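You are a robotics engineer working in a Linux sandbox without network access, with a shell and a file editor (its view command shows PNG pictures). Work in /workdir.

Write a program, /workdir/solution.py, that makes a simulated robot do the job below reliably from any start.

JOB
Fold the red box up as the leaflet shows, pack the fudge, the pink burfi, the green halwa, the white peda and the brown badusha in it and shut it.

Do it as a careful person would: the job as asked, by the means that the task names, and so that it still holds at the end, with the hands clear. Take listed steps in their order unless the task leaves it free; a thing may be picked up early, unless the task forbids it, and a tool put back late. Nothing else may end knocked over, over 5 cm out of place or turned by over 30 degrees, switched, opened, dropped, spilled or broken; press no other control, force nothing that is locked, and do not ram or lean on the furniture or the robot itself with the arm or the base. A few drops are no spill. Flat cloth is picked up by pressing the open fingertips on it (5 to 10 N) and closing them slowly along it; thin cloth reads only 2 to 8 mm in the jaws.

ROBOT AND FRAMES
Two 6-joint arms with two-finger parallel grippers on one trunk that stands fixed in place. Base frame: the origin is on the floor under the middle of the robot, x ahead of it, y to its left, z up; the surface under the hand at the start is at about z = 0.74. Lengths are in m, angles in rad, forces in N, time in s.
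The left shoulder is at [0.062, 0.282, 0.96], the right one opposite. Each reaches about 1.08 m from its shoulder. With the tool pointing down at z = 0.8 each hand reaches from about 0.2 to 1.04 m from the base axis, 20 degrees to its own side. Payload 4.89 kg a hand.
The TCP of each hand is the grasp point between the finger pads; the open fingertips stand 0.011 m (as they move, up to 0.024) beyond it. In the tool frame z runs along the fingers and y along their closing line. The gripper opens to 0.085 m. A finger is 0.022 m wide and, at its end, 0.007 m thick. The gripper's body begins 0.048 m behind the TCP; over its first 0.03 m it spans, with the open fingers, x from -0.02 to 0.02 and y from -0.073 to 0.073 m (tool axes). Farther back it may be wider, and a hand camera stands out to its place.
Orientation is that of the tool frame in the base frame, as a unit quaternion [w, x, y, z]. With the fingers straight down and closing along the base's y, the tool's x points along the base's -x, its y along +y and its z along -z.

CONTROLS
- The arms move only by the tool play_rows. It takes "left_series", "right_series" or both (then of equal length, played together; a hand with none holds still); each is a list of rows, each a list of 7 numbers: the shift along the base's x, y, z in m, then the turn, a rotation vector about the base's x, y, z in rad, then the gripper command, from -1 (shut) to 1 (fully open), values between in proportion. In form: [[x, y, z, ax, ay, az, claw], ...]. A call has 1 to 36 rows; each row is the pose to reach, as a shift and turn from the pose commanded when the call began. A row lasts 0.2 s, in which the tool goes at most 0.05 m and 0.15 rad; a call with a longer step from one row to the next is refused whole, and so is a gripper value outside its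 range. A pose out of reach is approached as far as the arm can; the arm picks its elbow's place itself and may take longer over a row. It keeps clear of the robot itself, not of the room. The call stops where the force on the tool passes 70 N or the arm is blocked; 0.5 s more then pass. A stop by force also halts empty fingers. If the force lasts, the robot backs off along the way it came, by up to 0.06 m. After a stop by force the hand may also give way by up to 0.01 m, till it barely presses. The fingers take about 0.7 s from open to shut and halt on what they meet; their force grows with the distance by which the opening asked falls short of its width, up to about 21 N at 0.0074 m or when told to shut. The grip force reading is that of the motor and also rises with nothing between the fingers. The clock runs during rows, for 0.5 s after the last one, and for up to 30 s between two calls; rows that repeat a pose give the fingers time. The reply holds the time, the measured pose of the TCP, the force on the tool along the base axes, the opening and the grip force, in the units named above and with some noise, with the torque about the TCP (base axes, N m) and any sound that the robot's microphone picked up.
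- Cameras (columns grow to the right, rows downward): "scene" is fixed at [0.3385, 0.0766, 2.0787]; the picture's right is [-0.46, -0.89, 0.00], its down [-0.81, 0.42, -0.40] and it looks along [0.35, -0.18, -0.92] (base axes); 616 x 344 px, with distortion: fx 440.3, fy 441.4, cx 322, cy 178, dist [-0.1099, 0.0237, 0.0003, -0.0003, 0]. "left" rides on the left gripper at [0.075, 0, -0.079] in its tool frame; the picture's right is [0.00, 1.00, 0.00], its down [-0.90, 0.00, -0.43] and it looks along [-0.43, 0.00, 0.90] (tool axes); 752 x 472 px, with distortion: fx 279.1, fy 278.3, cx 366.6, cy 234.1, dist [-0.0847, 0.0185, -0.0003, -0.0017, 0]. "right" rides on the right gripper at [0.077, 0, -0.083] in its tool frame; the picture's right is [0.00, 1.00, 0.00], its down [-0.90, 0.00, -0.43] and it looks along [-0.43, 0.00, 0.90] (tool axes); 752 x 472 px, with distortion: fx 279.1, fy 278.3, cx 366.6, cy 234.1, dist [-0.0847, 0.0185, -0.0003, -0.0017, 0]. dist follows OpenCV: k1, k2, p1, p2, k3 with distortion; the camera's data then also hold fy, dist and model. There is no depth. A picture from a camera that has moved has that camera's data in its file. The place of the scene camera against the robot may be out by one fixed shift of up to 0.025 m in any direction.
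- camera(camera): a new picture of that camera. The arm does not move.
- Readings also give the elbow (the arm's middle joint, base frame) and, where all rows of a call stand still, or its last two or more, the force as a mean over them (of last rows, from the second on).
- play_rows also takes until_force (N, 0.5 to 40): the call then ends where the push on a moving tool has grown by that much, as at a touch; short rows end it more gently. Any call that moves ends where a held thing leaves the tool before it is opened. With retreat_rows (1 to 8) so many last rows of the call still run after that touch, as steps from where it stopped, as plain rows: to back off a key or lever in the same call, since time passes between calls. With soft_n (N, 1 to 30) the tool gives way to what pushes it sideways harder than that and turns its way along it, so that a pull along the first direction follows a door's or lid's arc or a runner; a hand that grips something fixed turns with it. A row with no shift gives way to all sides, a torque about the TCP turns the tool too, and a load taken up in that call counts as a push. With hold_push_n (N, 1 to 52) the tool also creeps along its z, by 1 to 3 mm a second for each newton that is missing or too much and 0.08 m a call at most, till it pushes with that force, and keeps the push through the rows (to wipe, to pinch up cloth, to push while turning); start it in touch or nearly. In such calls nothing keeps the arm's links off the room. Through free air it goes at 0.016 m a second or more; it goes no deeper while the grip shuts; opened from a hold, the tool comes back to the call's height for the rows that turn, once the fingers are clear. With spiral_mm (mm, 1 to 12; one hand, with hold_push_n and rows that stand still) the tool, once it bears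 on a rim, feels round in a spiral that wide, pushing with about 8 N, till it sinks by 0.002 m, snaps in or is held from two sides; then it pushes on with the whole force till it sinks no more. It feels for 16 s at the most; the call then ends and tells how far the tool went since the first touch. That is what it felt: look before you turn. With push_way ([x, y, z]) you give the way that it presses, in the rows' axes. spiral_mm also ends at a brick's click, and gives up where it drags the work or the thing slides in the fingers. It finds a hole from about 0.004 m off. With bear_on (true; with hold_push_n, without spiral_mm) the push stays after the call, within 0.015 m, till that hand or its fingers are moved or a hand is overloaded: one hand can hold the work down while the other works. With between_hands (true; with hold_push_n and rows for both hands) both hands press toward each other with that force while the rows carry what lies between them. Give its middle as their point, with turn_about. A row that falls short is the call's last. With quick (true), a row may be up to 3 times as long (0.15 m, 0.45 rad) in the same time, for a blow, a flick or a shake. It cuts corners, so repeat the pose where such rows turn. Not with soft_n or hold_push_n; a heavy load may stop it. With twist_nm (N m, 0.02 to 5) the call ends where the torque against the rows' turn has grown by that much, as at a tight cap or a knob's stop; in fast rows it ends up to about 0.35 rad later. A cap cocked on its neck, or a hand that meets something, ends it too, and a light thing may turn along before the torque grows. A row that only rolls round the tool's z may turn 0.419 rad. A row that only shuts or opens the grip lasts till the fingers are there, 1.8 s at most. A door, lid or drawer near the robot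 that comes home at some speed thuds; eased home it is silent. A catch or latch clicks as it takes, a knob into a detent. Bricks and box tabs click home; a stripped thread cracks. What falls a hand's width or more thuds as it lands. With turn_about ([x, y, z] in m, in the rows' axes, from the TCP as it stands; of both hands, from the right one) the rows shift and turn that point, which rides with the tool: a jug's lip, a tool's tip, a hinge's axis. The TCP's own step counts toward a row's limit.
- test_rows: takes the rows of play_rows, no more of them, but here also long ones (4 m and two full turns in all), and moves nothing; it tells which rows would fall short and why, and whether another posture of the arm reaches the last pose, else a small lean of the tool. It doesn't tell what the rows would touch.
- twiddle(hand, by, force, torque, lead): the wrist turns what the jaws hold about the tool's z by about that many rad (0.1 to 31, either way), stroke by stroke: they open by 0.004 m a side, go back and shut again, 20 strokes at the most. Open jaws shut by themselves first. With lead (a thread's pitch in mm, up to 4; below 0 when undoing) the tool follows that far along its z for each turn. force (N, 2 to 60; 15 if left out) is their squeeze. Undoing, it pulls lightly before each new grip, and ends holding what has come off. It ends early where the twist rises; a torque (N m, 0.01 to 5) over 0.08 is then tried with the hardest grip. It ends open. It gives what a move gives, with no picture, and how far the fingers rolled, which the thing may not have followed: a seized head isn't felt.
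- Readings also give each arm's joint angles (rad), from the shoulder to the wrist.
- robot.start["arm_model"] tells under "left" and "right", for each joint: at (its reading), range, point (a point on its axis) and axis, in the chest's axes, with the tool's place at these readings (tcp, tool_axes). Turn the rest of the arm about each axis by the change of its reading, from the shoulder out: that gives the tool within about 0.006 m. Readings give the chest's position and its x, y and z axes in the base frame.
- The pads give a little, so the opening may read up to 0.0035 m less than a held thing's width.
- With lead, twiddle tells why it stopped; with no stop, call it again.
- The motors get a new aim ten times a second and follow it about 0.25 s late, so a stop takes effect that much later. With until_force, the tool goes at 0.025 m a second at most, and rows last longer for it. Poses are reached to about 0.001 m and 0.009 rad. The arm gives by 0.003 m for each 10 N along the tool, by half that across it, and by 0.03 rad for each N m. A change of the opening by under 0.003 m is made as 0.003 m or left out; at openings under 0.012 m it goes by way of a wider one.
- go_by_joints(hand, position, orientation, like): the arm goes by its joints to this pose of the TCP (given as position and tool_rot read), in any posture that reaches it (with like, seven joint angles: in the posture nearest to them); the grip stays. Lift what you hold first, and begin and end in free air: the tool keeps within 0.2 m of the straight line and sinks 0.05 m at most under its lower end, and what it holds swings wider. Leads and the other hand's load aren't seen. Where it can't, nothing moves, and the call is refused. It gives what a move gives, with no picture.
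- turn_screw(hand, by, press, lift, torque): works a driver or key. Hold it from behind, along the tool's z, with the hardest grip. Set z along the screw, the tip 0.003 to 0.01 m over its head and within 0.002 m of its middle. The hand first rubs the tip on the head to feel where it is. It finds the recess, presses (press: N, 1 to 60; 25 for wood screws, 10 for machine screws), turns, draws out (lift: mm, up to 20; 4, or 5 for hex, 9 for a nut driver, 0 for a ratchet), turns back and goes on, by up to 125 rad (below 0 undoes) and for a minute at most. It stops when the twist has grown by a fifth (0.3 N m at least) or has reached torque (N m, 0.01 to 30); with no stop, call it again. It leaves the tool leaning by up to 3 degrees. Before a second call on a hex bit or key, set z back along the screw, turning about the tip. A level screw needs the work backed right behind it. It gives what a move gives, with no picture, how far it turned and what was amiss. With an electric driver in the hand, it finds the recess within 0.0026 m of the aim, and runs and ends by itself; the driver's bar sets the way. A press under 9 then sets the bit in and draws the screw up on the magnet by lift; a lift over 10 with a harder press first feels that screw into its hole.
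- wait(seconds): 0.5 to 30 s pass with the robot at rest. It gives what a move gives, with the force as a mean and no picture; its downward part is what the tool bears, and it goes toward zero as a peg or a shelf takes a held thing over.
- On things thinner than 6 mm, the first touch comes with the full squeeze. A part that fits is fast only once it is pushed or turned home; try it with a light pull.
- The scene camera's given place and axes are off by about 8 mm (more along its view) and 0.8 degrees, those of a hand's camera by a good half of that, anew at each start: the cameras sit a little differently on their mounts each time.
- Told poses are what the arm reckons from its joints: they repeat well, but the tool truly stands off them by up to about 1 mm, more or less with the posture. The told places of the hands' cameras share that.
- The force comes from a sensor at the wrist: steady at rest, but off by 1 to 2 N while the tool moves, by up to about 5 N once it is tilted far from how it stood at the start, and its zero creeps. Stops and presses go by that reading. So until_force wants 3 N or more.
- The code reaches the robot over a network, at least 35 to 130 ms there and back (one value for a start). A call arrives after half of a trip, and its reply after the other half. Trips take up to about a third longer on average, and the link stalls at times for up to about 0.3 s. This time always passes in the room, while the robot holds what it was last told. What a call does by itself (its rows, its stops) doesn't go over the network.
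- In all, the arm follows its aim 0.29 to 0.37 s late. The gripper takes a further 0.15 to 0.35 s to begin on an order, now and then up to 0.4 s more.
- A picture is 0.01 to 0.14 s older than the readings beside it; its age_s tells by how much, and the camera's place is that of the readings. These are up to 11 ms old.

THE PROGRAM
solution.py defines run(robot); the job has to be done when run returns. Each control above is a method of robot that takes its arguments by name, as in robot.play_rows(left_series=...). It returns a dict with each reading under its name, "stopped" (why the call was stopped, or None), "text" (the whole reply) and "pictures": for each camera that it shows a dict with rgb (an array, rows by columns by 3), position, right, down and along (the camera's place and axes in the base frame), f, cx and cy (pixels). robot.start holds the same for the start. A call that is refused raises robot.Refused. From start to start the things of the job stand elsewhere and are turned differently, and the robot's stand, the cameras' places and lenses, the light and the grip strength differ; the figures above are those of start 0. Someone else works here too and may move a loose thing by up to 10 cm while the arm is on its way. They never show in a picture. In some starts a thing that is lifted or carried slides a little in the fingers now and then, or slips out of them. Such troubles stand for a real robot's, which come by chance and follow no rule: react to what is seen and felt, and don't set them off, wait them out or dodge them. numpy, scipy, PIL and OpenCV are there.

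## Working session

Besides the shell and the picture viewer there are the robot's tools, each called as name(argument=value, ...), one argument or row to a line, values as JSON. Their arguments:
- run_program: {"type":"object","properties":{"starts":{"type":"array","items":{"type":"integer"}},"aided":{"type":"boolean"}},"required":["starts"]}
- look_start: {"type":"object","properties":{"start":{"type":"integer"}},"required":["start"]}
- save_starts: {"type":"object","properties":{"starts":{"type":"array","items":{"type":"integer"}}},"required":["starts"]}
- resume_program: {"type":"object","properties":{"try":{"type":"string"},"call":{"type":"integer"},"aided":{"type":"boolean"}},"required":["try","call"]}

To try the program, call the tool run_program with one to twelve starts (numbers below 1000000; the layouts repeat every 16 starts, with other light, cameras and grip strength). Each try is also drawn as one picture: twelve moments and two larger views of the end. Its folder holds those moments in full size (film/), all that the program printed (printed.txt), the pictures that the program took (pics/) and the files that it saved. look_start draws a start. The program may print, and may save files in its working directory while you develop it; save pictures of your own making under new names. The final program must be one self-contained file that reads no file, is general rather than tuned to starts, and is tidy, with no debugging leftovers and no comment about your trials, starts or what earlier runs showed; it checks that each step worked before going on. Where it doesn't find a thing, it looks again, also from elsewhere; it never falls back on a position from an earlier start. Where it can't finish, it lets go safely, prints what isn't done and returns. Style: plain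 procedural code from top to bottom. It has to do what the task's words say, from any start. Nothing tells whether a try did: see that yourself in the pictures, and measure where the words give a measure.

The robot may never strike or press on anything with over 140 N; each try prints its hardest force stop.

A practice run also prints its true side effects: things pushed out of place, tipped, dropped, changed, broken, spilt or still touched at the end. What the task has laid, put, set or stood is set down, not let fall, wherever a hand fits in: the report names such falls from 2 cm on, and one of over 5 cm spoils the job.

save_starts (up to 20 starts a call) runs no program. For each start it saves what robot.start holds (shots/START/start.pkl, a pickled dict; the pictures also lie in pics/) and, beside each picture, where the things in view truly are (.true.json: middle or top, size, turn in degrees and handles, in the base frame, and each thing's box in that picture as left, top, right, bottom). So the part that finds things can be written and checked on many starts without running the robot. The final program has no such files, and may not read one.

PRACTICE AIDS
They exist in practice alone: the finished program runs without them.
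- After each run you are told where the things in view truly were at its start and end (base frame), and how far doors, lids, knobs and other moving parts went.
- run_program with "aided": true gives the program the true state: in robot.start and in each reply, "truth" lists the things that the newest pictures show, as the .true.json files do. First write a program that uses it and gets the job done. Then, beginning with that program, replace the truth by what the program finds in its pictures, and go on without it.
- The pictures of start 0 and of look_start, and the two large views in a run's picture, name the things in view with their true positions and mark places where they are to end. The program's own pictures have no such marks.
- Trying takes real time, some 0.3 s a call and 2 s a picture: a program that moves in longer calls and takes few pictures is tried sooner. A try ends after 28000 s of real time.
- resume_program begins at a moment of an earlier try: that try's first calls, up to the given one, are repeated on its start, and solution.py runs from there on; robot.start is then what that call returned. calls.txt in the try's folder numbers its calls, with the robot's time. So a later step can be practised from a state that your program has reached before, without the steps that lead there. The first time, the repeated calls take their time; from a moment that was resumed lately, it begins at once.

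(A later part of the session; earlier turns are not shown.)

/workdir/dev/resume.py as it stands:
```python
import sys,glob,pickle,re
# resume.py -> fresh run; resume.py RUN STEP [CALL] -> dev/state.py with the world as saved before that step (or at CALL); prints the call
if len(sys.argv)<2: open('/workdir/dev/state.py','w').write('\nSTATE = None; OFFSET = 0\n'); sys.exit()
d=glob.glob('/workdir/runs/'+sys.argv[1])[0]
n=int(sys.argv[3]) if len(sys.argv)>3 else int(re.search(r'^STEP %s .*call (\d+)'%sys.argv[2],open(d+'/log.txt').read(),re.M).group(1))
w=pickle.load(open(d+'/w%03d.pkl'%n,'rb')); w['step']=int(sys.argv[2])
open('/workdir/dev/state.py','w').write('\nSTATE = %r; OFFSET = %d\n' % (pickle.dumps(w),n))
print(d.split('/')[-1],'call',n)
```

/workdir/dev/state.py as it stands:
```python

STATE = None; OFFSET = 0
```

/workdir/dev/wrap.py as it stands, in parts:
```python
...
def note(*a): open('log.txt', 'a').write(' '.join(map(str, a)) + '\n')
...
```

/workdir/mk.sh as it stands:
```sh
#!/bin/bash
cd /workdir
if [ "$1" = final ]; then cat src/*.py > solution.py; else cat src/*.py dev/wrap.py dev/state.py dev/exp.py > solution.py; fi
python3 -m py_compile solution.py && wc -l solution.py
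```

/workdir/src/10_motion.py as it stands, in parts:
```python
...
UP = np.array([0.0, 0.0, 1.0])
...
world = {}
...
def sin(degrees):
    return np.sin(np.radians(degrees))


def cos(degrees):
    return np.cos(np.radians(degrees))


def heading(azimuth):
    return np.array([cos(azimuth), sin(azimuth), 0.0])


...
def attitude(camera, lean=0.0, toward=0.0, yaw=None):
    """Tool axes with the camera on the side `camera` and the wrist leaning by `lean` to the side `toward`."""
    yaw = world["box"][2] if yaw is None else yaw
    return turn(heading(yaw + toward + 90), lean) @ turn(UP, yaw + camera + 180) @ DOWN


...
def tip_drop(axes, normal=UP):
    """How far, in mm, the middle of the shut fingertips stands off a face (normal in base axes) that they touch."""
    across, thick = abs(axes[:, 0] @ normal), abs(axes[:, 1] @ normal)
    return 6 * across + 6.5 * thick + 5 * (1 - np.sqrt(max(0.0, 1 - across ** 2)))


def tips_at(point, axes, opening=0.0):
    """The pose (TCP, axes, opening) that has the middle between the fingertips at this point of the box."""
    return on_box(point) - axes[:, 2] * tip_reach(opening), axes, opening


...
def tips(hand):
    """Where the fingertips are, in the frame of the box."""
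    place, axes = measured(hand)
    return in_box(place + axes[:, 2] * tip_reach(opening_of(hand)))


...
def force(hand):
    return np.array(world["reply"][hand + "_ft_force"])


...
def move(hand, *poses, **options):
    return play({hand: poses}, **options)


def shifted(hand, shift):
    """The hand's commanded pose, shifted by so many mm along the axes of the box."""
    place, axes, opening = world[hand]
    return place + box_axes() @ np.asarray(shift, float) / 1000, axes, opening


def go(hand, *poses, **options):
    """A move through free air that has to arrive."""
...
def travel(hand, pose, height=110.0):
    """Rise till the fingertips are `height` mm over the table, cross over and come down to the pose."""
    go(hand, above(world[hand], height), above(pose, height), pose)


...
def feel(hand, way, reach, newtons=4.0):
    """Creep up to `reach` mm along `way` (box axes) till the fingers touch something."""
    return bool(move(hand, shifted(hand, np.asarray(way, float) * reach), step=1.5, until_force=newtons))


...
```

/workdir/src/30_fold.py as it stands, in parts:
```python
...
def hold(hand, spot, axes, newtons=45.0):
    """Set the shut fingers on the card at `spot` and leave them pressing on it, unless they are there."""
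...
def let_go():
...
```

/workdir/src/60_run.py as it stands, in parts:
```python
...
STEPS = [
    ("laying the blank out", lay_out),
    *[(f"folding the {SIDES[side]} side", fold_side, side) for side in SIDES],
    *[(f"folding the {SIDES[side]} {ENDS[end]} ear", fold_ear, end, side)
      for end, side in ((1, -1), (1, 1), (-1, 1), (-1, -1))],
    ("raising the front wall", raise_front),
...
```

```bash
cd /workdir && cat > dev/exp.py <<'E'

LAST = 99
def patch(): pass
def edge(hand, hinge, out, length, axes, top, newtons, sink, settle, dip, lateral):
    hinge, way = np.array([*hinge, 0.0]), heading(out)
    beside = hinge + way * (length + 10) + UP * tip_drop(axes)
    go(hand, tips_at(beside + UP * 25, axes), tips_at(beside + UP * 6, axes))
    if not feel(hand, -UP, 9, 3):
        move(hand, tips_at(beside - UP, axes), step=3)
    level = world[hand][0][2] - sink / 1000
    if lateral: feel(hand, -way, 9, 3)
    low = np.array([*world[hand][0][:2], level]), *world[hand][1:]
    if settle: move(hand, low, loaded=True)
    rec = ['z%.1f fz%.1f' % (tips(hand)[2], force(hand)[2])]
    move(hand, *[low] * 5, hold_push_n=newtons, push_way=push_way(-way - dip * UP))
    rec.append('| v%.1f z%.1f fz%.1f' % (tips(hand)[1], tips(hand)[2], force(hand)[2]))
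    angles = np.linspace(0, top, int(top / 10) + 2)
    for low, high in zip(angles, angles[1:]):
        if np.linalg.norm(force(hand)) < 0.5 * newtons:
            break
        middle = (low + high) / 2
        chord = (UP * cos(middle) - way * sin(middle)) * length * np.radians(high - low)
        move(hand, shifted(hand, chord), step=np.linalg.norm(chord) / 5, hold_push_n=newtons,
             push_way=push_way(-way * cos(middle) - UP * sin(middle)))
        rec.append('| v%.1f z%.1f f%.0f' % (tips(hand)[1], tips(hand)[2], np.linalg.norm(force(hand))))
    ok = np.linalg.norm(force(hand)) > 0.5 * newtons
    move(hand, shifted(hand, way * 20), step=8)
    return ok, rec
def probe():
    rng = np.random.default_rng(2)
    travel('right', tips_at([10, 140, 30], attitude(0)))
    V = {'A': (0.5, 0, 0.1, 1), 'B': (1.5, 1, 0.3, 1), 'C': (1.5, 1, 0.3, 0), 'D': (1.0, 0, 0.5, 1)}
    for i in range(14):
        for k, v in V.items():
            ok, rec = edge('right', (10 + rng.uniform(-3, 3), 76.5 + rng.uniform(-1, 1)), 90, 51, attitude(0), 17, 18, *v)
            note('note', k, i, 'ok' if ok else 'SLIP', *rec)
    raise Done
STEPS[2] = ('probe', probe)
E
python3 dev/resume.py 056_start44 2 102 && ./mk.sh
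```

```text
056_start44 call 102
1606 solution.py
```

resume_program(
  try="056_start44",
  call=102,
  aided=true,
)

```text
start 44: the program ran to its end; ended at 684 s after 374 calls; force stops 0; side effects: wr sweet box is still touched; wr sweet box left side is still touched; picture: runs/058_start44/film.png
truly, at the start (base frame, m): red box middle [0.823, -0.153, 0.741], turned -160.0 degrees; fudge middle [0.887, 0.328, 0.755], turned 151.0 degrees; red box inside top [0.823, -0.154, 0.743], turned -160.0 degrees; pink burfi middle [0.863, 0.277, 0.754], turned 144.0 degrees; green halwa middle [0.829, 0.233, 0.754], turned 150.0 degrees; white peda middle [0.804, 0.182, 0.753], turned 148.0 degrees; brown badusha middle [0.77, 0.137, 0.754], turned 148.0 degrees; red box right front ear middle [0.69, -0.087, 0.741], turned to -0.0 degrees (shut 90.0, open 0.0); red box right side middle [0.727, -0.188, 0.741], turned to -0.0 degrees (shut 90.0, open 0.0); steel sweet tray middle [0.831, 0.23, 0.745], turned 148.0 degrees; red box front wall middle [0.786, -0.052, 0.741], turned to -0.0 degrees (shut 90.0, open 0.0); red box wall top middle [0.776, -0.025, 0.741], turned to -0.0 degrees (shut 90.0, open 0.0); red box right back ear middle [0.764, -0.288, 0.741], turned to 0.0 degrees (shut 90.0, open 0.0); red box inner wall middle [0.766, 0.002, 0.741], turned to 0.0 degrees (shut 90.0, open 0.0)
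truly, at the end (base frame, m): red box middle [0.804, -0.264, 0.741], turned -176.0 degrees; fudge middle [0.887, 0.328, 0.755], turned 151.0 degrees; red box inside top [0.804, -0.266, 0.743], turned -176.0 degrees; pink burfi middle [0.863, 0.277, 0.754], turned 144.0 degrees; green halwa middle [0.829, 0.233, 0.754], turned 150.0 degrees; white peda middle [0.804, 0.182, 0.753], turned 148.0 degrees; brown badusha middle [0.77, 0.137, 0.754], turned 148.0 degrees; red box left side middle [0.906, -0.257, 0.742], turned to 0.5 degrees (shut 90.0, open 0.0); red box front wall middle [0.797, -0.157, 0.742], turned to 0.0 degrees (shut 90.0, open 0.0); red box wall top middle [0.795, -0.128, 0.742], turned to -0.0 degrees (shut 90.0, open 0.0); red box right front ear middle [0.707, -0.164, 0.764], turned to -14.6 degrees (shut 90.0, open 0.0); red box left back ear middle [0.913, -0.364, 0.742], turned to 0.2 degrees (shut 90.0, open 0.0); red box right side middle [0.721, -0.27, 0.766], turned to 75.4 degrees (shut 90.0, open 0.0); red box inner wall middle [0.793, -0.1, 0.742], turned to 0.0 degrees (shut 90.0, open 0.0); red box left front ear middle [0.899, -0.15, 0.742], turned to 0.1 degrees (shut 90.0, open 0.0); red box back wall middle [0.811, -0.371, 0.741], turned to 0.0 degrees (shut 90.0, open 0.0)
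truly, parts that move: red box right front ear turns from 90 (shut) to 0 (open) degrees: -0 at the start, -27.9 to -0 on the way, -14.6 at the end; red box right side turns from 90 (shut) to 0 (open) degrees: -0 at the start, -0 to 147.5 on the way, 75.4 at the end; red box front wall turns from 90 (shut) to 0 (open) degrees: -0 at the start, -0 to 0.2 on the way, 0 at the end; red box wall top turns from 90 (shut) to 0 (open) degrees: -0 at the start, -0 to -0 on the way, -0 at the end; red box right back ear turns from 90 (shut) to 0 (open) degrees: 0 at the start, -27.9 to 0 on the way, -14.7 at the end; red box inner wall turns from 90 (shut) to 0 (open) degrees: 0 at the start, 0 to 0 on the way, 0 at the end; red box back wall turns from 90 (shut) to 0 (open) degrees: -0 at the start, -0 to 0.1 on the way, 0 at the end; red box right lid wing turns from 90 (shut) to 0 (open) degrees: 0 at the start, 0 to 0 on the way, 0 at the end
```

```bash
cd /workdir && grep '^note' runs/058_start44/log.txt | sort -k2,2 -k3,3n
```

```text
note A 0 ok z1.0 fz-0.1 | v133.5 z0.4 fz0.8 | v132.5 z7.2 f17 | v130.2 z15.0 f18
note A 1 ok z0.8 fz0.5 | v137.5 z1.4 fz1.8 | v136.0 z8.4 f16 | v133.3 z16.0 f16
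note A 2 ok z1.0 fz0.2 | v133.4 z0.9 fz0.9 | v132.1 z7.6 f15 | v129.3 z15.7 f17
note A 3 ok z0.9 fz0.6 | v134.3 z0.2 fz1.8 | v132.9 z7.7 f15 | v130.1 z15.5 f18
note A 4 ok z0.7 fz1.1 | v134.7 z0.9 fz1.3 | v133.4 z8.2 f16 | v130.7 z15.3 f17
note A 5 ok z0.7 fz0.6 | v134.9 z1.0 fz1.3 | v133.6 z8.7 f16 | v131.1 z16.1 f17
note A 6 SLIP z3.5 fz1.2 | v123.0 z2.9 fz4.2
note A 7 SLIP z3.1 fz2.7 | v121.9 z3.0 fz5.5
note A 8 SLIP z3.4 fz1.2 | v120.6 z2.9 fz3.8
note A 9 SLIP z3.3 fz1.2 | v116.7 z3.0 fz3.5
note A 10 SLIP z3.6 fz1.2 | v120.6 z2.9 fz5.8
note A 11 SLIP z3.3 fz1.5 | v120.2 z3.0 fz4.3
note A 12 SLIP z3.4 fz1.6 | v120.6 z3.0 fz5.0
note A 13 SLIP z2.8 fz2.1 | v120.8 z3.0 fz4.9
note B 0 ok z0.3 fz2.6 | v133.4 z-0.1 fz2.1 | v131.9 z5.7 f16 | v129.8 z12.5 f17
note B 1 ok z0.3 fz3.6 | v130.8 z0.0 fz2.8 | v129.6 z6.0 f17 | v127.5 z14.5 f17
note B 2 ok z0.2 fz3.2 | v134.4 z0.2 fz3.0 | v132.9 z5.5 f17 | v130.3 z13.3 f17
note B 3 ok z0.3 fz3.9 | v135.3 z0.3 fz3.6 | v133.8 z6.1 f16 | v131.3 z13.4 f17
note B 4 ok z0.2 fz3.2 | v136.1 z0.3 fz3.8 | v134.1 z6.1 f16 | v131.9 z13.2 f17
note B 5 SLIP z2.4 fz5.4 | v127.4 z2.9 fz11.1 | v115.1 z3.9 f2
note B 6 ok z0.0 fz2.7 | v136.8 z0.1 fz3.5 | v134.7 z6.6 f17 | v132.1 z14.5 f17
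note B 7 SLIP z3.0 fz3.9 | v126.5 z2.9 fz8.9 | v114.7 z4.6 f1
note B 8 SLIP z3.0 fz3.0 | v120.3 z3.0 fz7.6
note B 9 SLIP z2.7 fz4.5 | v124.8 z3.0 fz9.3 | v112.8 z3.9 f1
note B 10 SLIP z2.8 fz6.8 | v123.8 z3.0 fz10.2 | v111.8 z3.8 f1
note B 11 SLIP z2.7 fz5.2 | v123.2 z3.0 fz7.8 | v111.1 z4.0 f1
note B 12 SLIP z3.0 fz4.3 | v125.2 z3.0 fz8.8 | v113.7 z3.7 f2
note B 13 SLIP z3.0 fz3.6 | v125.2 z3.0 fz8.8 | v112.1 z4.8 f1
note C 0 ok z0.5 fz3.0 | v132.3 z0.1 fz4.7 | v131.0 z4.8 f17 | v128.5 z12.9 f16
note C 1 ok z0.0 fz3.4 | v133.7 z0.0 fz4.8 | v131.9 z5.6 f16 | v129.5 z12.5 f17
note C 2 ok z0.2 fz2.8 | v135.1 z-0.2 fz3.8 | v133.4 z6.3 f17 | v131.1 z14.0 f17
note C 3 ok z0.3 fz3.4 | v134.7 z0.0 fz4.1 | v133.5 z6.0 f17 | v131.0 z13.5 f17
note C 4 ok z0.3 fz3.3 | v136.3 z0.2 fz4.4 | v134.5 z6.5 f18 | v132.4 z14.5 f18
note C 5 SLIP z2.4 fz2.8 | v127.7 z2.8 fz9.0 | v116.1 z4.5 f1
note C 6 SLIP z2.5 fz3.3 | v128.9 z2.9 fz7.6 | v116.9 z4.4 f1
note C 7 SLIP z2.5 fz3.1 | v127.8 z2.9 fz8.8 | v115.8 z4.6 f1
note C 8 SLIP z2.5 fz3.0 | v127.4 z2.9 fz8.9 | v115.2 z4.6 f1
note C 9 SLIP z2.8 fz3.4 | v126.8 z2.9 fz9.2 | v114.8 z4.4 f1
note C 10 SLIP z2.9 fz3.3 | v127.5 z2.9 fz8.3 | v115.6 z4.4 f1
note C 11 SLIP z2.9 fz3.1 | v126.1 z3.0 fz9.3 | v114.4 z4.5 f1
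note C 12 SLIP z2.8 fz3.6 | v128.0 z2.8 fz9.9 | v115.8 z4.5 f1
note C 13 SLIP z2.1 fz3.6 | v129.1 z2.9 fz9.0 | v117.2 z3.8 f1
note D 0 ok z1.1 fz-0.4 | v134.2 z0.1 fz4.8 | v132.0 z4.5 f17 | v130.0 z11.1 f18
note D 1 ok z0.9 fz-0.5 | v134.5 z0.1 fz5.3 | v132.2 z4.8 f16 | v130.4 z11.8 f17
note D 2 ok z0.8 fz1.1 | v135.2 z0.2 fz6.1 | v133.2 z4.9 f17 | v130.9 z12.1 f18
note D 3 ok z0.9 fz0.3 | v135.1 z0.3 fz7.1 | v133.7 z4.7 f15 | v131.6 z12.1 f18
note D 4 ok z0.3 fz1.5 | v135.2 z0.0 fz5.6 | v133.9 z5.1 f17 | v131.4 z12.6 f18
note D 5 SLIP z3.1 fz0.8 | v124.2 z2.8 fz10.6 | v113.1 z3.1 f3
note D 6 SLIP z3.0 fz2.0 | v130.0 z2.9 fz11.8 | v119.6 z3.2 f4
note D 7 SLIP z3.2 fz0.6 | v125.5 z3.0 fz11.0 | v114.1 z3.1 f2
note D 8 SLIP z2.9 fz1.9 | v130.0 z2.6 fz14.1 | v120.2 z3.3 f4
note D 9 SLIP z3.2 fz2.5 | v120.7 z2.7 fz12.3 | v110.0 z3.2 f3
note D 10 SLIP z3.5 fz1.9 | v128.2 z2.8 fz12.7 | v117.1 z3.0 f3
note D 11 SLIP z3.0 fz2.5 | v129.0 z2.9 fz13.0 | v118.4 z3.1 f4
note D 12 SLIP z3.5 fz1.9 | v119.8 z2.9 fz11.8 | v107.8 z3.4 f2
note D 13 SLIP z3.1 fz1.9 | v119.6 z3.0 fz11.3 | v108.1 z3.5 f2
```

```bash
cd /workdir && ./lg 058_start44 1 45; grep -o "box=([^)]*)" runs/058_start44/log.txt | head -80 | tr '\n' ' '
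```

```text
STEP 2 probe call 102 cpu 1
103 t136 travel<probe r(9.4 139.5 31.5) F(-0.4 0.2 0.1) box=(-1 1 1 y0 t0) RFE=-15 RS=76 
104 t138 travel<probe r(10.5 141.0 28.9) F(-0.1 0.1 0.1) 
105 t139 edge<probe r(8.0 137.0 5.4) F(-0.2 0.5 0.4) 
106 t141 feel<edge r(8.4 137.8 0.3) F(0.0 0.5 0.4) STOP 6 (right hand): touch
107 t142 feel<edge r(8.2 135.5 1.0) F(-0.4 1.4 -0.1) LS=1 STOP 4 (right hand): touch
108 t144 edge<probe r(8.8 133.5 0.4) F(1.3 16.4 0.8) LS=0 
109 t146 edge<probe r(9.5 132.5 7.2) F(1.0 17.2 -0.6) box=(-1 1 1 y-1 t0) LS=8 
110 t148 edge<probe r(9.5 130.2 15.0) F(2.4 17.8 0.4) LS=17 
111 t149 edge<probe r(8.3 144.0 13.3) F(0.0 0.1 -0.4) box=(-1 0 1 y-1 t0) LS=2 
note A 0 ok z1.0 fz-0.1 | v133.5 z0.4 fz0.8 | v132.5 z7.2 f17 | v130.2 z15.0 f18
112 t150 edge<probe r(12.1 136.7 5.8) F(-0.1 0.7 -0.2) 
113 t152 feel<edge r(12.2 136.7 0.1) F(0.1 -0.0 0.3) box=(-1 1 1 y-1 t0) STOP 6 (right hand): touch
114 t153 feel<edge r(11.9 134.2 0.6) F(-1.0 1.6 -0.6) STOP 4 (right hand): touch
115 t154 edge<probe r(12.1 134.4 0.3) F(-1.1 0.2 2.6) 
116 t156 edge<probe r(12.4 133.4 -0.1) F(-0.7 16.8 2.1) box=(-1 0 1 y-1 t0) 
117 t158 edge<probe r(13.2 131.9 5.7) F(0.6 16.4 0.3) LS=8 
118 t160 edge<probe r(13.4 129.8 12.5) F(1.9 16.6 -0.4) box=(-1 -1 1 y-1 t0) LS=16 
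119 t161 edge<probe r(11.7 143.9 10.8) F(0.2 0.1 0.2) LS=3 
note B 0 ok z0.3 fz2.6 | v133.4 z-0.1 fz2.1 | v131.9 z5.7 f16 | v129.8 z12.5 f17
120 t162 edge<probe r(10.8 137.4 5.9) F(0.2 0.5 0.2) 
121 t164 feel<edge r(11.2 137.7 0.5) F(-0.1 0.4 0.3) box=(-1 0 1 y-1 t0) STOP 6 (right hand): touch
122 t165 edge<probe r(11.3 137.7 0.5) F(-0.7 -0.5 3.0) 
123 t166 edge<probe r(11.1 132.3 0.1) F(0.0 15.7 4.7) 
124 t168 edge<probe r(11.6 131.0 4.8) F(1.5 16.7 0.3) box=(-1 -1 1 y-1 t0) LS=8 
125 t170 edge<probe r(12.0 128.5 12.9) F(0.6 16.4 1.1) box=(-1 -1 1 y-2 t0) LS=18 
126 t171 edge<probe r(10.6 142.6 9.7) F(-0.2 0.3 0.0) box=(-1 1 1 y-1 t0) LS=4 
note C 0 ok z0.5 fz3.0 | v132.3 z0.1 fz4.7 | v131.0 z4.8 f17 | v128.5 z12.9 f16
127 t172 edge<probe r(8.6 136.6 6.4) F(0.0 0.4 0.2) 
128 t174 feel<edge r(9.1 136.6 0.5) F(0.2 0.1 0.6) LS=3 STOP 6 (right hand): touch
129 t176 feel<edge r(8.4 134.8 1.1) F(-0.3 2.1 -0.4) LS=4 STOP 4 (right hand): touch
130 t177 edge<probe r(8.6 134.2 0.1) F(-0.7 16.6 4.8) LS=2 
131 t179 edge<probe r(9.7 132.0 4.5) F(2.1 17.2 0.1) box=(-1 0 1 y-1 t0) LS=8 
132 t181 edge<probe r(10.0 130.0 11.1) F(2.1 17.5 -0.2) box=(-1 -1 1 y-1 t0) LS=15 
133 t182 edge<probe r(8.9 143.5 10.2) F(-0.1 0.3 -0.3) LS=4 
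note D 0 ok z1.1 fz-0.4 | v134.2 z0.1 fz4.8 | v132.0 z4.5 f17 | v130.0 z11.1 f18
134 t183 edge<probe r(8.5 138.1 5.9) F(0.2 0.3 0.4) 
135 t185 feel<edge r(8.8 138.5 0.2) F(0.2 0.4 0.6) STOP 6 (right hand): touch
136 t186 feel<edge r(9.0 137.9 0.8) F(0.0 0.9 0.5) STOP 3 (right hand): touch
137 t188 edge<probe r(9.4 137.5 1.4) F(1.1 17.8 1.8) box=(-1 -1 1 y-2 t0) LS=5 
138 t190 edge<probe r(9.5 136.0 8.4) F(1.4 16.2 0.6) LS=13 
139 t192 edge<probe r(9.6 133.3 16.0) F(1.6 15.8 1.3) LS=22 
140 t193 edge<probe r(8.4 148.1 12.7) F(0.1 0.1 -0.3) LS=5 
note A 1 ok z0.8 fz0.5 | v137.5 z1.4 fz1.8 | v136.0 z8.4 f16 | v133.3 z16.0 f16
141 t194 edge<probe r(10.2 136.8 6.8) F(0.3 0.3 -0.1) 
box=(-1 1 1 y0 t0) box=(-1 1 1 y-1 t0) box=(-1 0 1 y-1 t0) box=(-1 1 1 y-1 t0) box=(-1 0 1 y-1 t0) box=(-1 -1 1 y-1 t0) box=(-1 0 1 y-1 t0) box=(-1 -1 1 y-1 t0) box=(-1 -1 1 y-2 t0) box=(-1 1 1 y-1 t0) box=(-1 0 1 y-1 t0) box=(-1 -1 1 y-1 t0) box=(-1 -1 1 y-2 t0) box=(-1 -2 1 y-2 t0) box=(-1 1 1 y-1 t0) box=(-1 0 1 y-1 t0) box=(-1 0 1 y-2 t0) box=(-1 2 1 y-1 t0) box=(-1 1 1 y-1 t0) box=(-1 0 1 y-1 t0) box=(-1 2 1 y-1 t0) box=(-1 1 1 y-1 t0) box=(-1 0 1 y-1 t0) box=(-2 2 1 y0 t0) box=(-2 2 1 y-1 t0) box=(-1 1 1 y-1 t0) box=(-2 2 1 y0 t0) box=(-2 1 1 y-1 t0) box=(-2 3 1 y0 t0) box=(-2 2 1 y0 t0) box=(-2 1 1 y0 t0) box=(-2 1 1 y-1 t0) box=(-2 3 1 y0 t0) box=(-2 2 1 y0 t0) box=(-2 1 1 y0 t0) box=(-2 3 1 y0 t0) box=(-2 2 1 y0 t0) box=(-2 1 1 y0 t0) box=(-2 3 1 y0 t0) box=(-2 2 1 y0 t0) box=(-2 1 1 y0 t0) box=(-2 3 1 y0 t0) box=(-2 2 1 y0 t0) box=(-2 1 1 y0 t0) box=(-2 3 1 y1 t0) box=(-2 2 1 y0 t0) box=(-2 3 1 y1 t0) box=(-2 2 1 y0 t0) box=(-2 4 1 y1 t0) box=(-2 3 1 y1 t0) box=(-2 2 1 y1 t0) box=(-2 2 1 y0 t0) box=(-2 1 1 y0 t0) box=(-2 3 1 y1 t0) box=(-2 2 1 y1 t0) box=(-2 4 1 y1 t0) box=(-2 3 1 y1 t0)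 box=(-2 2 1 y1 t0) box=(-2 4 1 y2 t0) 
```

```bash
cd /workdir && cat > dev/exp.py <<'E'

LAST = 99
def patch(): pass
def edge(hand, hinge, out, length, axes, top, newtons, sink, before, thr, dip):
    hinge, way = np.array([*hinge, 0.0]), heading(out)
    beside = hinge + way * (length + 14) + UP * tip_drop(axes)
    on = beside - way * 30
    move(hand, tips_at(beside + UP * 25, axes), tips_at(on + UP * 25, axes), tips_at(on + UP * 1.5, axes), tips_at(on + UP * 1.5, axes), tips_at(on + UP * 15, axes), tips_at(beside + UP * 15, axes), tips_at(beside + UP * 6, axes), step=10)
    if not feel(hand, -UP, 9, 3):
        move(hand, tips_at(beside - UP, axes), step=3)
    level = world[hand][0][2] - sink / 1000
    rec = ['v%.1f z%.1f' % (tips(hand)[1], tips(hand)[2])]
    if before: move(hand, shifted(hand, -UP * sink), loaded=True)
    feel(hand, -way, 14, thr)
    low = np.array([*world[hand][0][:2], level]), *world[hand][1:]
    rec.append('| v%.1f z%.1f fz%.1f' % (tips(hand)[1], tips(hand)[2], force(hand)[2]))
    move(hand, *[low] * 5, hold_push_n=newtons, push_way=push_way(-way - dip * UP))
    rec.append('| v%.1f z%.1f fz%.1f' % (tips(hand)[1], tips(hand)[2], force(hand)[2]))
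    angles = np.linspace(0, top, int(top / 10) + 2)
    for low, high in zip(angles, angles[1:]):
        if np.linalg.norm(force(hand)) < 0.5 * newtons:
            break
        middle = (low + high) / 2
        chord = (UP * cos(middle) - way * sin(middle)) * length * np.radians(high - low)
        move(hand, shifted(hand, chord), step=np.linalg.norm(chord) / 5, hold_push_n=newtons,
             push_way=push_way(-way * cos(middle) - UP * sin(middle)))
        rec.append('| v%.1f z%.1f f%.0f' % (tips(hand)[1], tips(hand)[2], np.linalg.norm(force(hand))))
    ok = np.linalg.norm(force(hand)) > 0.5 * newtons
    move(hand, shifted(hand, way * 20 + UP * 2), step=8)
    return ok, rec
def probe():
    rng = np.random.default_rng(2)
    V = {'A': (0.5, 0, 3, 0.1), 'B': (1.2, 1, 7, 0.3), 'C': (1.2, 0, 3, 0.4), 'D': (1.2, 1, 7, 0.1)}
    for i in range(12):
        if i % 3 == 0:
            if i: let_go(); hold("left", (-50, 0), attitude(-90, 35, 200))
            travel('right', tips_at([10, 140, 30], attitude(0)))
        for k, v in V.items():
            ok, rec = edge('right', (10 + rng.uniform(-3, 3), 76.5 + rng.uniform(-1, 1)), 90, 51, attitude(0), 17, 18, *v)
            note('note', k, i, 'ok' if ok else 'SLIP', *rec)
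    raise Done
STEPS[2] = ('probe', probe)
E
./mk.sh
```

```text
1610 solution.py
```

resume_program(
  try="056_start44",
  call=102,
  aided=true,
)

```text
start 44: the program ran to its end; ended at 1022 s after 447 calls; force stops 0; side effects: none; picture: runs/059_start44/film.png
truly, at the start (base frame, m): red box middle [0.823, -0.153, 0.741], turned -160.0 degrees; fudge middle [0.887, 0.328, 0.755], turned 151.0 degrees; red box inside top [0.823, -0.154, 0.743], turned -160.0 degrees; pink burfi middle [0.863, 0.277, 0.754], turned 144.0 degrees; green halwa middle [0.829, 0.233, 0.754], turned 150.0 degrees; white peda middle [0.804, 0.182, 0.753], turned 148.0 degrees; brown badusha middle [0.77, 0.137, 0.754], turned 148.0 degrees; red box right front ear middle [0.69, -0.087, 0.741], turned to -0.0 degrees (shut 90.0, open 0.0); red box right side middle [0.727, -0.188, 0.741], turned to -0.0 degrees (shut 90.0, open 0.0); steel sweet tray middle [0.831, 0.23, 0.745], turned 148.0 degrees; red box front wall middle [0.786, -0.052, 0.741], turned to -0.0 degrees (shut 90.0, open 0.0); red box wall top middle [0.776, -0.025, 0.741], turned to -0.0 degrees (shut 90.0, open 0.0); red box right back ear middle [0.764, -0.288, 0.741], turned to 0.0 degrees (shut 90.0, open 0.0); red box inner wall middle [0.766, 0.002, 0.741], turned to 0.0 degrees (shut 90.0, open 0.0)
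truly, at the end (base frame, m): red box middle [0.684, -0.284, 0.742], turned -170.0 degrees; fudge middle [0.887, 0.328, 0.755], turned 151.0 degrees; red box inside top [0.684, -0.285, 0.743], turned -170.0 degrees; pink burfi middle [0.863, 0.277, 0.754], turned 144.0 degrees; green halwa middle [0.829, 0.233, 0.754], turned 150.0 degrees; white peda middle [0.804, 0.182, 0.753], turned 148.0 degrees; brown badusha middle [0.77, 0.137, 0.754], turned 148.0 degrees; red box left side middle [0.784, -0.267, 0.744], turned to 6.4 degrees (shut 90.0, open 0.0); red box right side middle [0.602, -0.297, 0.766], turned to 75.1 degrees (shut 90.0, open 0.0); steel sweet tray middle [0.831, 0.23, 0.745], turned 148.0 degrees; red box left front ear middle [0.767, -0.161, 0.744], turned to 0.0 degrees (shut 90.0, open 0.0); red box left back ear middle [0.802, -0.372, 0.744], turned to 0.1 degrees (shut 90.0, open 0.0); red box front wall middle [0.666, -0.178, 0.742], turned to 0.0 degrees (shut 90.0, open 0.0); red box right front ear middle [0.577, -0.193, 0.764], turned to -14.6 degrees (shut 90.0, open 0.0); red box back wall middle [0.702, -0.389, 0.741], turned to -0.0 degrees (shut 90.0, open 0.0); red box right back ear middle [0.613, -0.403, 0.764], turned to -14.6 degrees (shut 90.0, open 0.0)
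truly, parts that move: red box right front ear turns from 90 (shut) to 0 (open) degrees: -0 at the start, -14.7 to -0 on the way, -14.6 at the end; red box right side turns from 90 (shut) to 0 (open) degrees: -0 at the start, -0 to 75.6 on the way, 75.1 at the end; red box front wall turns from 90 (shut) to 0 (open) degrees: -0 at the start, -0 to 0.1 on the way, 0 at the end; red box wall top turns from 90 (shut) to 0 (open) degrees: -0 at the start, -0 to -0 on the way, -0 at the end; red box right back ear turns from 90 (shut) to 0 (open) degrees: 0 at the start, -14.6 to 0 on the way, -14.6 at the end; red box inner wall turns from 90 (shut) to 0 (open) degrees: 0 at the start, 0 to 0 on the way, 0 at the end; red box left front ear turns from 90 (shut) to 0 (open) degrees: 0 at the start, 0 to 0 on the way, 0 at the end; red box left side turns from 90 (shut) to 0 (open) degrees: 0.2 at the start, -0 to 25.3 on the way, 6.4 at the end
FAILED the box was moved
```

```bash
cd /workdir && grep '^note' runs/059_start44/log.txt | sort -k2,2 -k3,3n; grep -o "LS=[-0-9]*" runs/059_start44/log.txt | head -50 | tr '\n' ' '
```

```text
note A 0 SLIP v140.7 z0.2 | v126.8 z0.2 fz0.2 | v109.5 z0.1 fz4.3
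note A 0 SLIP v141.4 z0.3 | v127.4 z0.4 fz0.2 | v113.3 z0.3 fz3.9
note A 0 SLIP v141.5 z0.2 | v127.4 z0.4 fz0.3 | v112.0 z0.1 fz3.9
note A 0 ok v141.0 z0.0 | v135.6 z1.0 fz-0.2 | v133.1 z0.2 fz1.0 | v132.3 z7.7 f17 | v130.1 z14.6 f18
note A 1 SLIP v142.2 z0.2 | v128.0 z0.3 fz0.0 | v109.1 z0.1 fz5.1
note A 1 SLIP v142.4 z0.1 | v128.3 z0.5 fz0.0 | v113.2 z0.4 fz4.0
note A 1 SLIP v142.9 z0.2 | v129.4 z0.5 fz0.2 | v113.7 z0.4 fz3.6
note A 1 ok v142.0 z0.3 | v132.1 z0.9 fz0.6 | v130.1 z0.1 fz1.1 | v129.4 z7.3 f16 | v127.0 z14.7 f20
note A 2 SLIP v141.1 z0.2 | v126.8 z0.1 fz0.1 | v107.7 z0.1 fz4.1
note A 2 SLIP v142.3 z0.2 | v128.3 z0.1 fz-0.4 | v108.5 z0.3 fz5.7
note A 2 SLIP v142.7 z0.3 | v128.9 z0.2 fz0.3 | v113.8 z0.1 fz3.8
note A 2 ok v142.8 z0.2 | v130.5 z0.9 fz0.3 | v129.1 z0.8 fz0.8 | v127.3 z7.7 f17 | v125.2 z14.8 f17
note A 3 ok v142.1 z0.4 | v140.4 z0.7 fz0.7 | v140.1 z1.6 fz1.0 | v138.3 z8.2 f16 | v135.5 z16.1 f15
note A 4 ok v142.8 z0.2 | v138.0 z0.9 fz0.5 | v137.7 z1.4 fz1.9 | v136.0 z8.3 f16 | v133.3 z15.6 f16
note A 5 ok v141.6 z0.2 | v136.2 z0.4 fz0.6 | v135.9 z2.5 fz2.2 | v134.0 z9.5 f17 | v130.9 z16.7 f15
note B 0 SLIP v140.5 z0.3 | v127.3 z0.3 fz3.2 | v119.0 z-0.1 fz10.9 | v106.8 z1.1 f1
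note B 0 SLIP v141.0 z0.3 | v127.8 z0.0 fz2.4 | v118.5 z0.3 fz7.0
note B 0 SLIP v141.3 z0.1 | v127.7 z0.2 fz2.3 | v119.8 z0.1 fz9.7 | v107.5 z1.1 f0
note B 0 ok v140.2 z0.2 | v134.0 z0.2 fz1.9 | v132.6 z0.1 fz4.9 | v131.0 z4.5 f18 | v129.3 z13.1 f18
note B 1 SLIP v140.9 z0.3 | v126.7 z-0.2 fz3.1 | v117.0 z0.0 fz8.9 | v105.2 z1.9 f1
note B 1 SLIP v140.9 z0.3 | v127.8 z0.4 fz2.8 | v119.9 z-0.1 fz10.3 | v107.3 z0.7 f1
note B 1 SLIP v141.2 z0.0 | v127.6 z0.2 fz2.9 | v119.8 z0.0 fz10.3 | v108.0 z1.2 f0
note B 1 ok v141.0 z0.2 | v131.6 z0.1 fz1.6 | v130.5 z0.4 fz5.9 | v129.0 z4.6 f16 | v127.5 z11.8 f18
note B 2 SLIP v140.9 z0.4 | v127.5 z0.1 fz3.2 | v117.9 z0.2 fz9.0 | v105.0 z1.8 f1
note B 2 SLIP v141.5 z0.2 | v127.8 z0.1 fz3.6 | v118.7 z0.2 fz9.0 | v106.0 z2.0 f1
note B 2 SLIP v141.8 z0.2 | v127.8 z0.1 fz2.2 | v118.5 z0.1 fz8.6 | v106.1 z2.1 f0
note B 2 ok v140.3 z0.3 | v129.8 z0.2 fz1.8 | v129.1 z0.3 fz4.0 | v127.8 z4.8 f16 | v125.5 z12.9 f17
note B 3 ok v142.6 z0.2 | v140.1 z0.1 fz2.0 | v139.9 z0.1 fz3.5 | v138.6 z5.9 f18 | v135.8 z13.8 f16
note B 4 ok v141.7 z0.2 | v138.2 z0.2 fz1.2 | v137.9 z0.2 fz4.2 | v136.4 z5.4 f16 | v133.5 z13.8 f17
note B 5 ok v141.8 z0.3 | v136.2 z0.2 fz1.4 | v136.1 z0.2 fz3.0 | v134.5 z6.4 f17 | v131.7 z13.7 f15
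note C 0 SLIP v141.5 z0.0 | v128.2 z0.2 fz-0.3 | v117.3 z0.2 fz10.9 | v104.3 z0.2 f1
note C 0 SLIP v141.9 z0.4 | v128.6 z0.3 fz-0.1 | v117.7 z0.0 fz10.6 | v105.6 z0.1 f1
note C 0 SLIP v143.3 z0.1 | v129.7 z0.6 fz0.2 | v119.5 z0.2 fz11.1 | v106.9 z0.1 f1
note C 0 ok v142.7 z0.2 | v133.1 z0.7 fz0.9 | v131.6 z0.2 fz5.3 | v130.3 z4.5 f17 | v128.6 z12.6 f19
note C 1 SLIP v140.8 z0.2 | v126.9 z0.0 fz0.0 | v115.7 z0.2 fz10.8 | v102.4 z0.2 f1
note C 1 SLIP v142.2 z0.3 | v128.3 z0.6 fz0.3 | v118.7 z0.5 fz10.6 | v106.2 z0.1 f1
note C 1 SLIP v142.3 z0.2 | v128.2 z0.4 fz-0.2 | v118.8 z0.1 fz10.7 | v105.7 z0.3 f1
note C 1 ok v141.9 z0.2 | v131.5 z0.6 fz0.3 | v130.0 z0.2 fz4.2 | v128.7 z5.1 f16 | v126.6 z12.5 f20
note C 2 SLIP v141.3 z0.3 | v127.6 z0.2 fz-0.6 | v116.0 z0.1 fz10.4 | v103.0 z0.2 f1
note C 2 SLIP v141.7 z0.2 | v127.8 z0.4 fz0.3 | v117.4 z0.3 fz11.0 | v104.7 z0.3 f1
note C 2 SLIP v141.7 z0.3 | v127.5 z0.4 fz0.0 | v116.8 z0.1 fz10.1 | v103.4 z0.1 f2
note C 2 ok v142.6 z0.1 | v133.5 z0.8 fz-0.1 | v132.0 z0.1 fz5.8 | v130.5 z4.8 f17 | v127.8 z12.2 f18
note C 3 ok v140.6 z0.2 | v139.2 z0.5 fz1.2 | v139.1 z0.2 fz4.0 | v137.8 z6.7 f17 | v135.3 z13.3 f16
note C 4 ok v142.0 z0.3 | v137.1 z0.7 fz0.2 | v137.2 z-0.2 fz3.0 | v135.6 z7.0 f16 | v132.9 z14.3 f16
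note C 5 ok v141.3 z0.2 | v135.8 z0.6 fz0.4 | v135.6 z0.2 fz3.3 | v134.1 z6.8 f17 | v131.3 z14.3 f15
note D 0 SLIP v139.8 z0.3 | v127.0 z0.2 fz3.0 | v117.5 z0.1 fz6.0
note D 0 SLIP v140.4 z0.2 | v127.0 z0.0 fz3.3 | v114.7 z0.1 fz4.6
note D 0 SLIP v141.0 z0.3 | v127.0 z0.1 fz2.2 | v116.5 z0.3 fz4.7
note D 0 ok v141.0 z0.2 | v132.3 z0.0 fz1.4 | v131.2 z0.2 fz3.4 | v129.5 z5.6 f17 | v128.1 z13.2 f17
note D 1 SLIP v141.5 z0.1 | v127.8 z0.2 fz2.9 | v118.2 z0.1 fz7.8 | v104.6 z3.4 f1
note D 1 SLIP v141.6 z0.1 | v127.8 z0.2 fz2.8 | v119.2 z0.1 fz6.8
note D 1 SLIP v141.7 z0.2 | v128.3 z0.0 fz3.0 | v116.6 z0.1 fz4.6
note D 1 ok v141.9 z0.2 | v130.7 z0.3 fz1.5 | v129.8 z0.2 fz2.3 | v128.7 z5.8 f14 | v126.2 z13.2 f18
note D 2 SLIP v141.6 z0.3 | v128.3 z0.2 fz3.1 | v119.1 z0.0 fz6.0
note D 2 SLIP v141.8 z0.2 | v128.8 z0.0 fz2.4 | v118.6 z-0.1 fz5.4
note D 2 SLIP v142.2 z0.4 | v128.8 z0.1 fz2.8 | v118.0 z0.1 fz4.3
note D 2 ok v142.1 z0.3 | v133.6 z0.2 fz2.4 | v132.4 z0.1 fz3.4 | v130.4 z5.9 f17 | v127.8 z13.6 f18
note D 3 ok v141.5 z0.3 | v138.9 z0.3 fz1.7 | v138.1 z0.2 fz2.1 | v136.6 z7.2 f16 | v134.3 z14.2 f17
note D 4 ok v141.4 z0.2 | v136.9 z0.3 fz2.1 | v136.4 z0.7 fz2.6 | v134.9 z7.2 f17 | v132.2 z14.7 f16
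note D 5 ok v141.5 z0.1 | v135.7 z0.2 fz1.7 | v135.4 z0.2 fz2.1 | v133.7 z7.3 f15 | v130.9 z14.9 f16
LS=1 LS=0 LS=8 LS=17 LS=1 LS=0 LS=5 LS=15 LS=2 LS=1 LS=6 LS=15 LS=2 LS=1 LS=7 LS=16 LS=3 LS=1 LS=2 LS=1 LS=9 LS=18 LS=3 LS=2 LS=7 LS=15 LS=4 LS=2 LS=1 LS=7 LS=16 LS=4 LS=2 LS=8 LS=17 LS=4 LS=2 LS=3 LS=10 LS=18 LS=4 LS=3 LS=8 LS=18 LS=5 LS=3 LS=4 LS=3 LS=8 LS=17 
```

```bash
cd /workdir && n=$(grep -n "note D 5" runs/059_start44/log.txt | cut -d: -f1); ./lg 059_start44 $((n-3)) $((n+40)); grep -n "TROUBLE\|FAILED" runs/059_start44/log.txt
```

```text
294 t501 edge<probe r(11.0 133.7 7.3) F(-0.2 15.2 1.9) LS=14 
295 t503 edge<probe r(11.0 130.9 14.9) F(-1.7 15.7 2.5) LS=24 
296 t504 edge<probe r(11.2 145.0 13.2) F(-0.5 -0.4 0.1) LS=8 
note D 5 ok v141.5 z0.1 | v135.7 z0.2 fz1.7 | v135.4 z0.2 fz2.1 | v133.7 z7.3 f15 | v130.9 z14.9 f16
297 t506 let_up<let_go l(-52.1 -1.9 22.1) F(0.1 1.0 0.0) box=(-1 -4 2 y-4 t0) 
298 t508 reach_for<hold l(-50.1 0.8 114.9) F(-0.1 0.9 -0.4) 
  LOOK n367 s0.004 err(0.7 1.3 y-0.5) LS 0/8 
  !! TROUBLE the box was moved
302 t511 stand_back<stand_back l(-48.5 3.1 218.3) F(-0.3 0.9 -0.3) r(3.4 151.7 170.0) F(-0.2 -0.1 -0.6) box=(1 1 2 y-1 t0) right hand out of reach, approached as far as t
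303 t515 stand_back<stand_back l(-431.8 -17.8 356.1) F(-0.1 -0.1 -0.5) r(10.3 -51.3 357.7) F(-0.3 0.2 -0.1) RBE=-15 
  LOOK n738 s0.004 err(-0.1 -0.3 y-0.3) RS 72/75 LS 0/8 RFE -16/-15 RBE -16/-15 
307 t520 travel<probe r(10.4 140.4 29.7) F(-0.1 -0.4 -0.5) box=(-0 -0 2 y-0 t0) 
308 t523 edge<probe r(8.9 141.2 6.3) F(0.1 -0.5 0.6) LS=6 
309 t525 feel<edge r(8.8 141.4 0.3) F(0.0 -0.2 1.2) STOP 6 (right hand): touch
310 t528 feel<edge r(8.8 127.4 0.4) F(-0.3 0.4 0.2) box=(3 -12 1 y2 t0) 
311 t530 edge<probe r(9.1 113.3 0.3) F(0.6 2.4 3.9) box=(5 -26 2 y3 t0) 
312 t531 edge<probe r(8.8 131.7 0.2) F(-0.0 -1.3 0.7) 
note A 0 SLIP v141.4 z0.3 | v127.4 z0.4 fz0.2 | v113.3 z0.3 fz3.9
313 t535 edge<probe r(11.7 141.2 6.1) F(0.1 -0.3 0.3) 
314 t537 feel<edge r(11.9 141.3 0.1) F(-0.0 0.3 1.6) STOP 6 (right hand): touch
315 t538 edge<probe r(11.9 141.3 0.1) F(0.2 -0.2 3.2) 
316 t540 feel<edge r(12.0 127.7 0.2) F(0.3 1.3 2.3) 
317 t542 edge<probe r(12.1 119.8 0.1) F(0.6 6.1 9.7) 
318 t544 edge<probe r(12.0 107.5 1.1) F(-0.1 0.2 0.0) box=(6 -32 2 y4 t0) 
319 t545 edge<probe r(12.1 127.5 3.6) F(-0.5 -0.3 -0.4) 
note B 0 SLIP v141.3 z0.1 | v127.7 z0.2 fz2.3 | v119.8 z0.1 fz9.7 | v107.5 z1.1 f0
320 t549 edge<probe r(10.2 141.8 5.9) F(-0.8 -0.6 0.3) 
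321 t551 feel<edge r(10.3 141.9 0.4) F(0.0 -0.3 0.7) STOP 6 (right hand): touch
322 t554 feel<edge r(10.4 128.6 0.3) F(-0.1 0.2 -0.1) 
323 t556 edge<probe r(10.5 117.7 0.0) F(0.1 6.6 10.6) 
324 t557 edge<probe r(10.8 105.6 0.1) F(-0.4 0.1 0.3) box=(6 -34 2 y4 t0) 
325 t559 edge<probe r(9.7 125.3 2.7) F(-0.2 -0.3 0.0) 
note C 0 SLIP v141.9 z0.4 | v128.6 z0.3 fz-0.1 | v117.7 z0.0 fz10.6 | v105.6 z0.1 f1
326 t562 edge<probe r(8.4 141.0 5.6) F(0.2 0.0 0.8) 
327 t564 feel<edge r(8.4 141.0 0.3) F(0.2 0.0 1.5) STOP 6 (right hand): touch
328 t565 edge<probe r(8.4 141.0 0.3) F(0.2 -0.4 3.4) 
329 t568 feel<edge r(8.7 127.0 0.1) F(0.1 1.5 2.2) 
330 t570 edge<probe r(9.0 116.5 0.3) F(0.2 2.8 4.7) 
331 t571 edge<probe r(8.7 135.1 0.2) F(-0.2 -1.2 1.1) 
note D 0 SLIP v141.0 z0.3 | v127.0 z0.1 fz2.2 | v116.5 z0.3 fz4.7
332 t575 edge<probe r(8.4 142.2 5.0) F(0.1 -0.3 0.6) 
333 t577 feel<edge r(8.3 142.4 0.1) F(0.1 -0.6 1.0) STOP 6 (right hand): touch
334 t580 feel<edge r(8.4 128.3 0.5) F(-0.2 0.4 0.0) 
335 t581 edge<probe r(8.9 113.2 0.4) F(0.1 2.7 4.0) 
219:  !! TROUBLE the box was moved
310:  !! TROUBLE the box was moved
400:  !! TROUBLE the box was moved
492:  !! FAILED the box was moved
493:  !! TROUBLE the box was moved
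```

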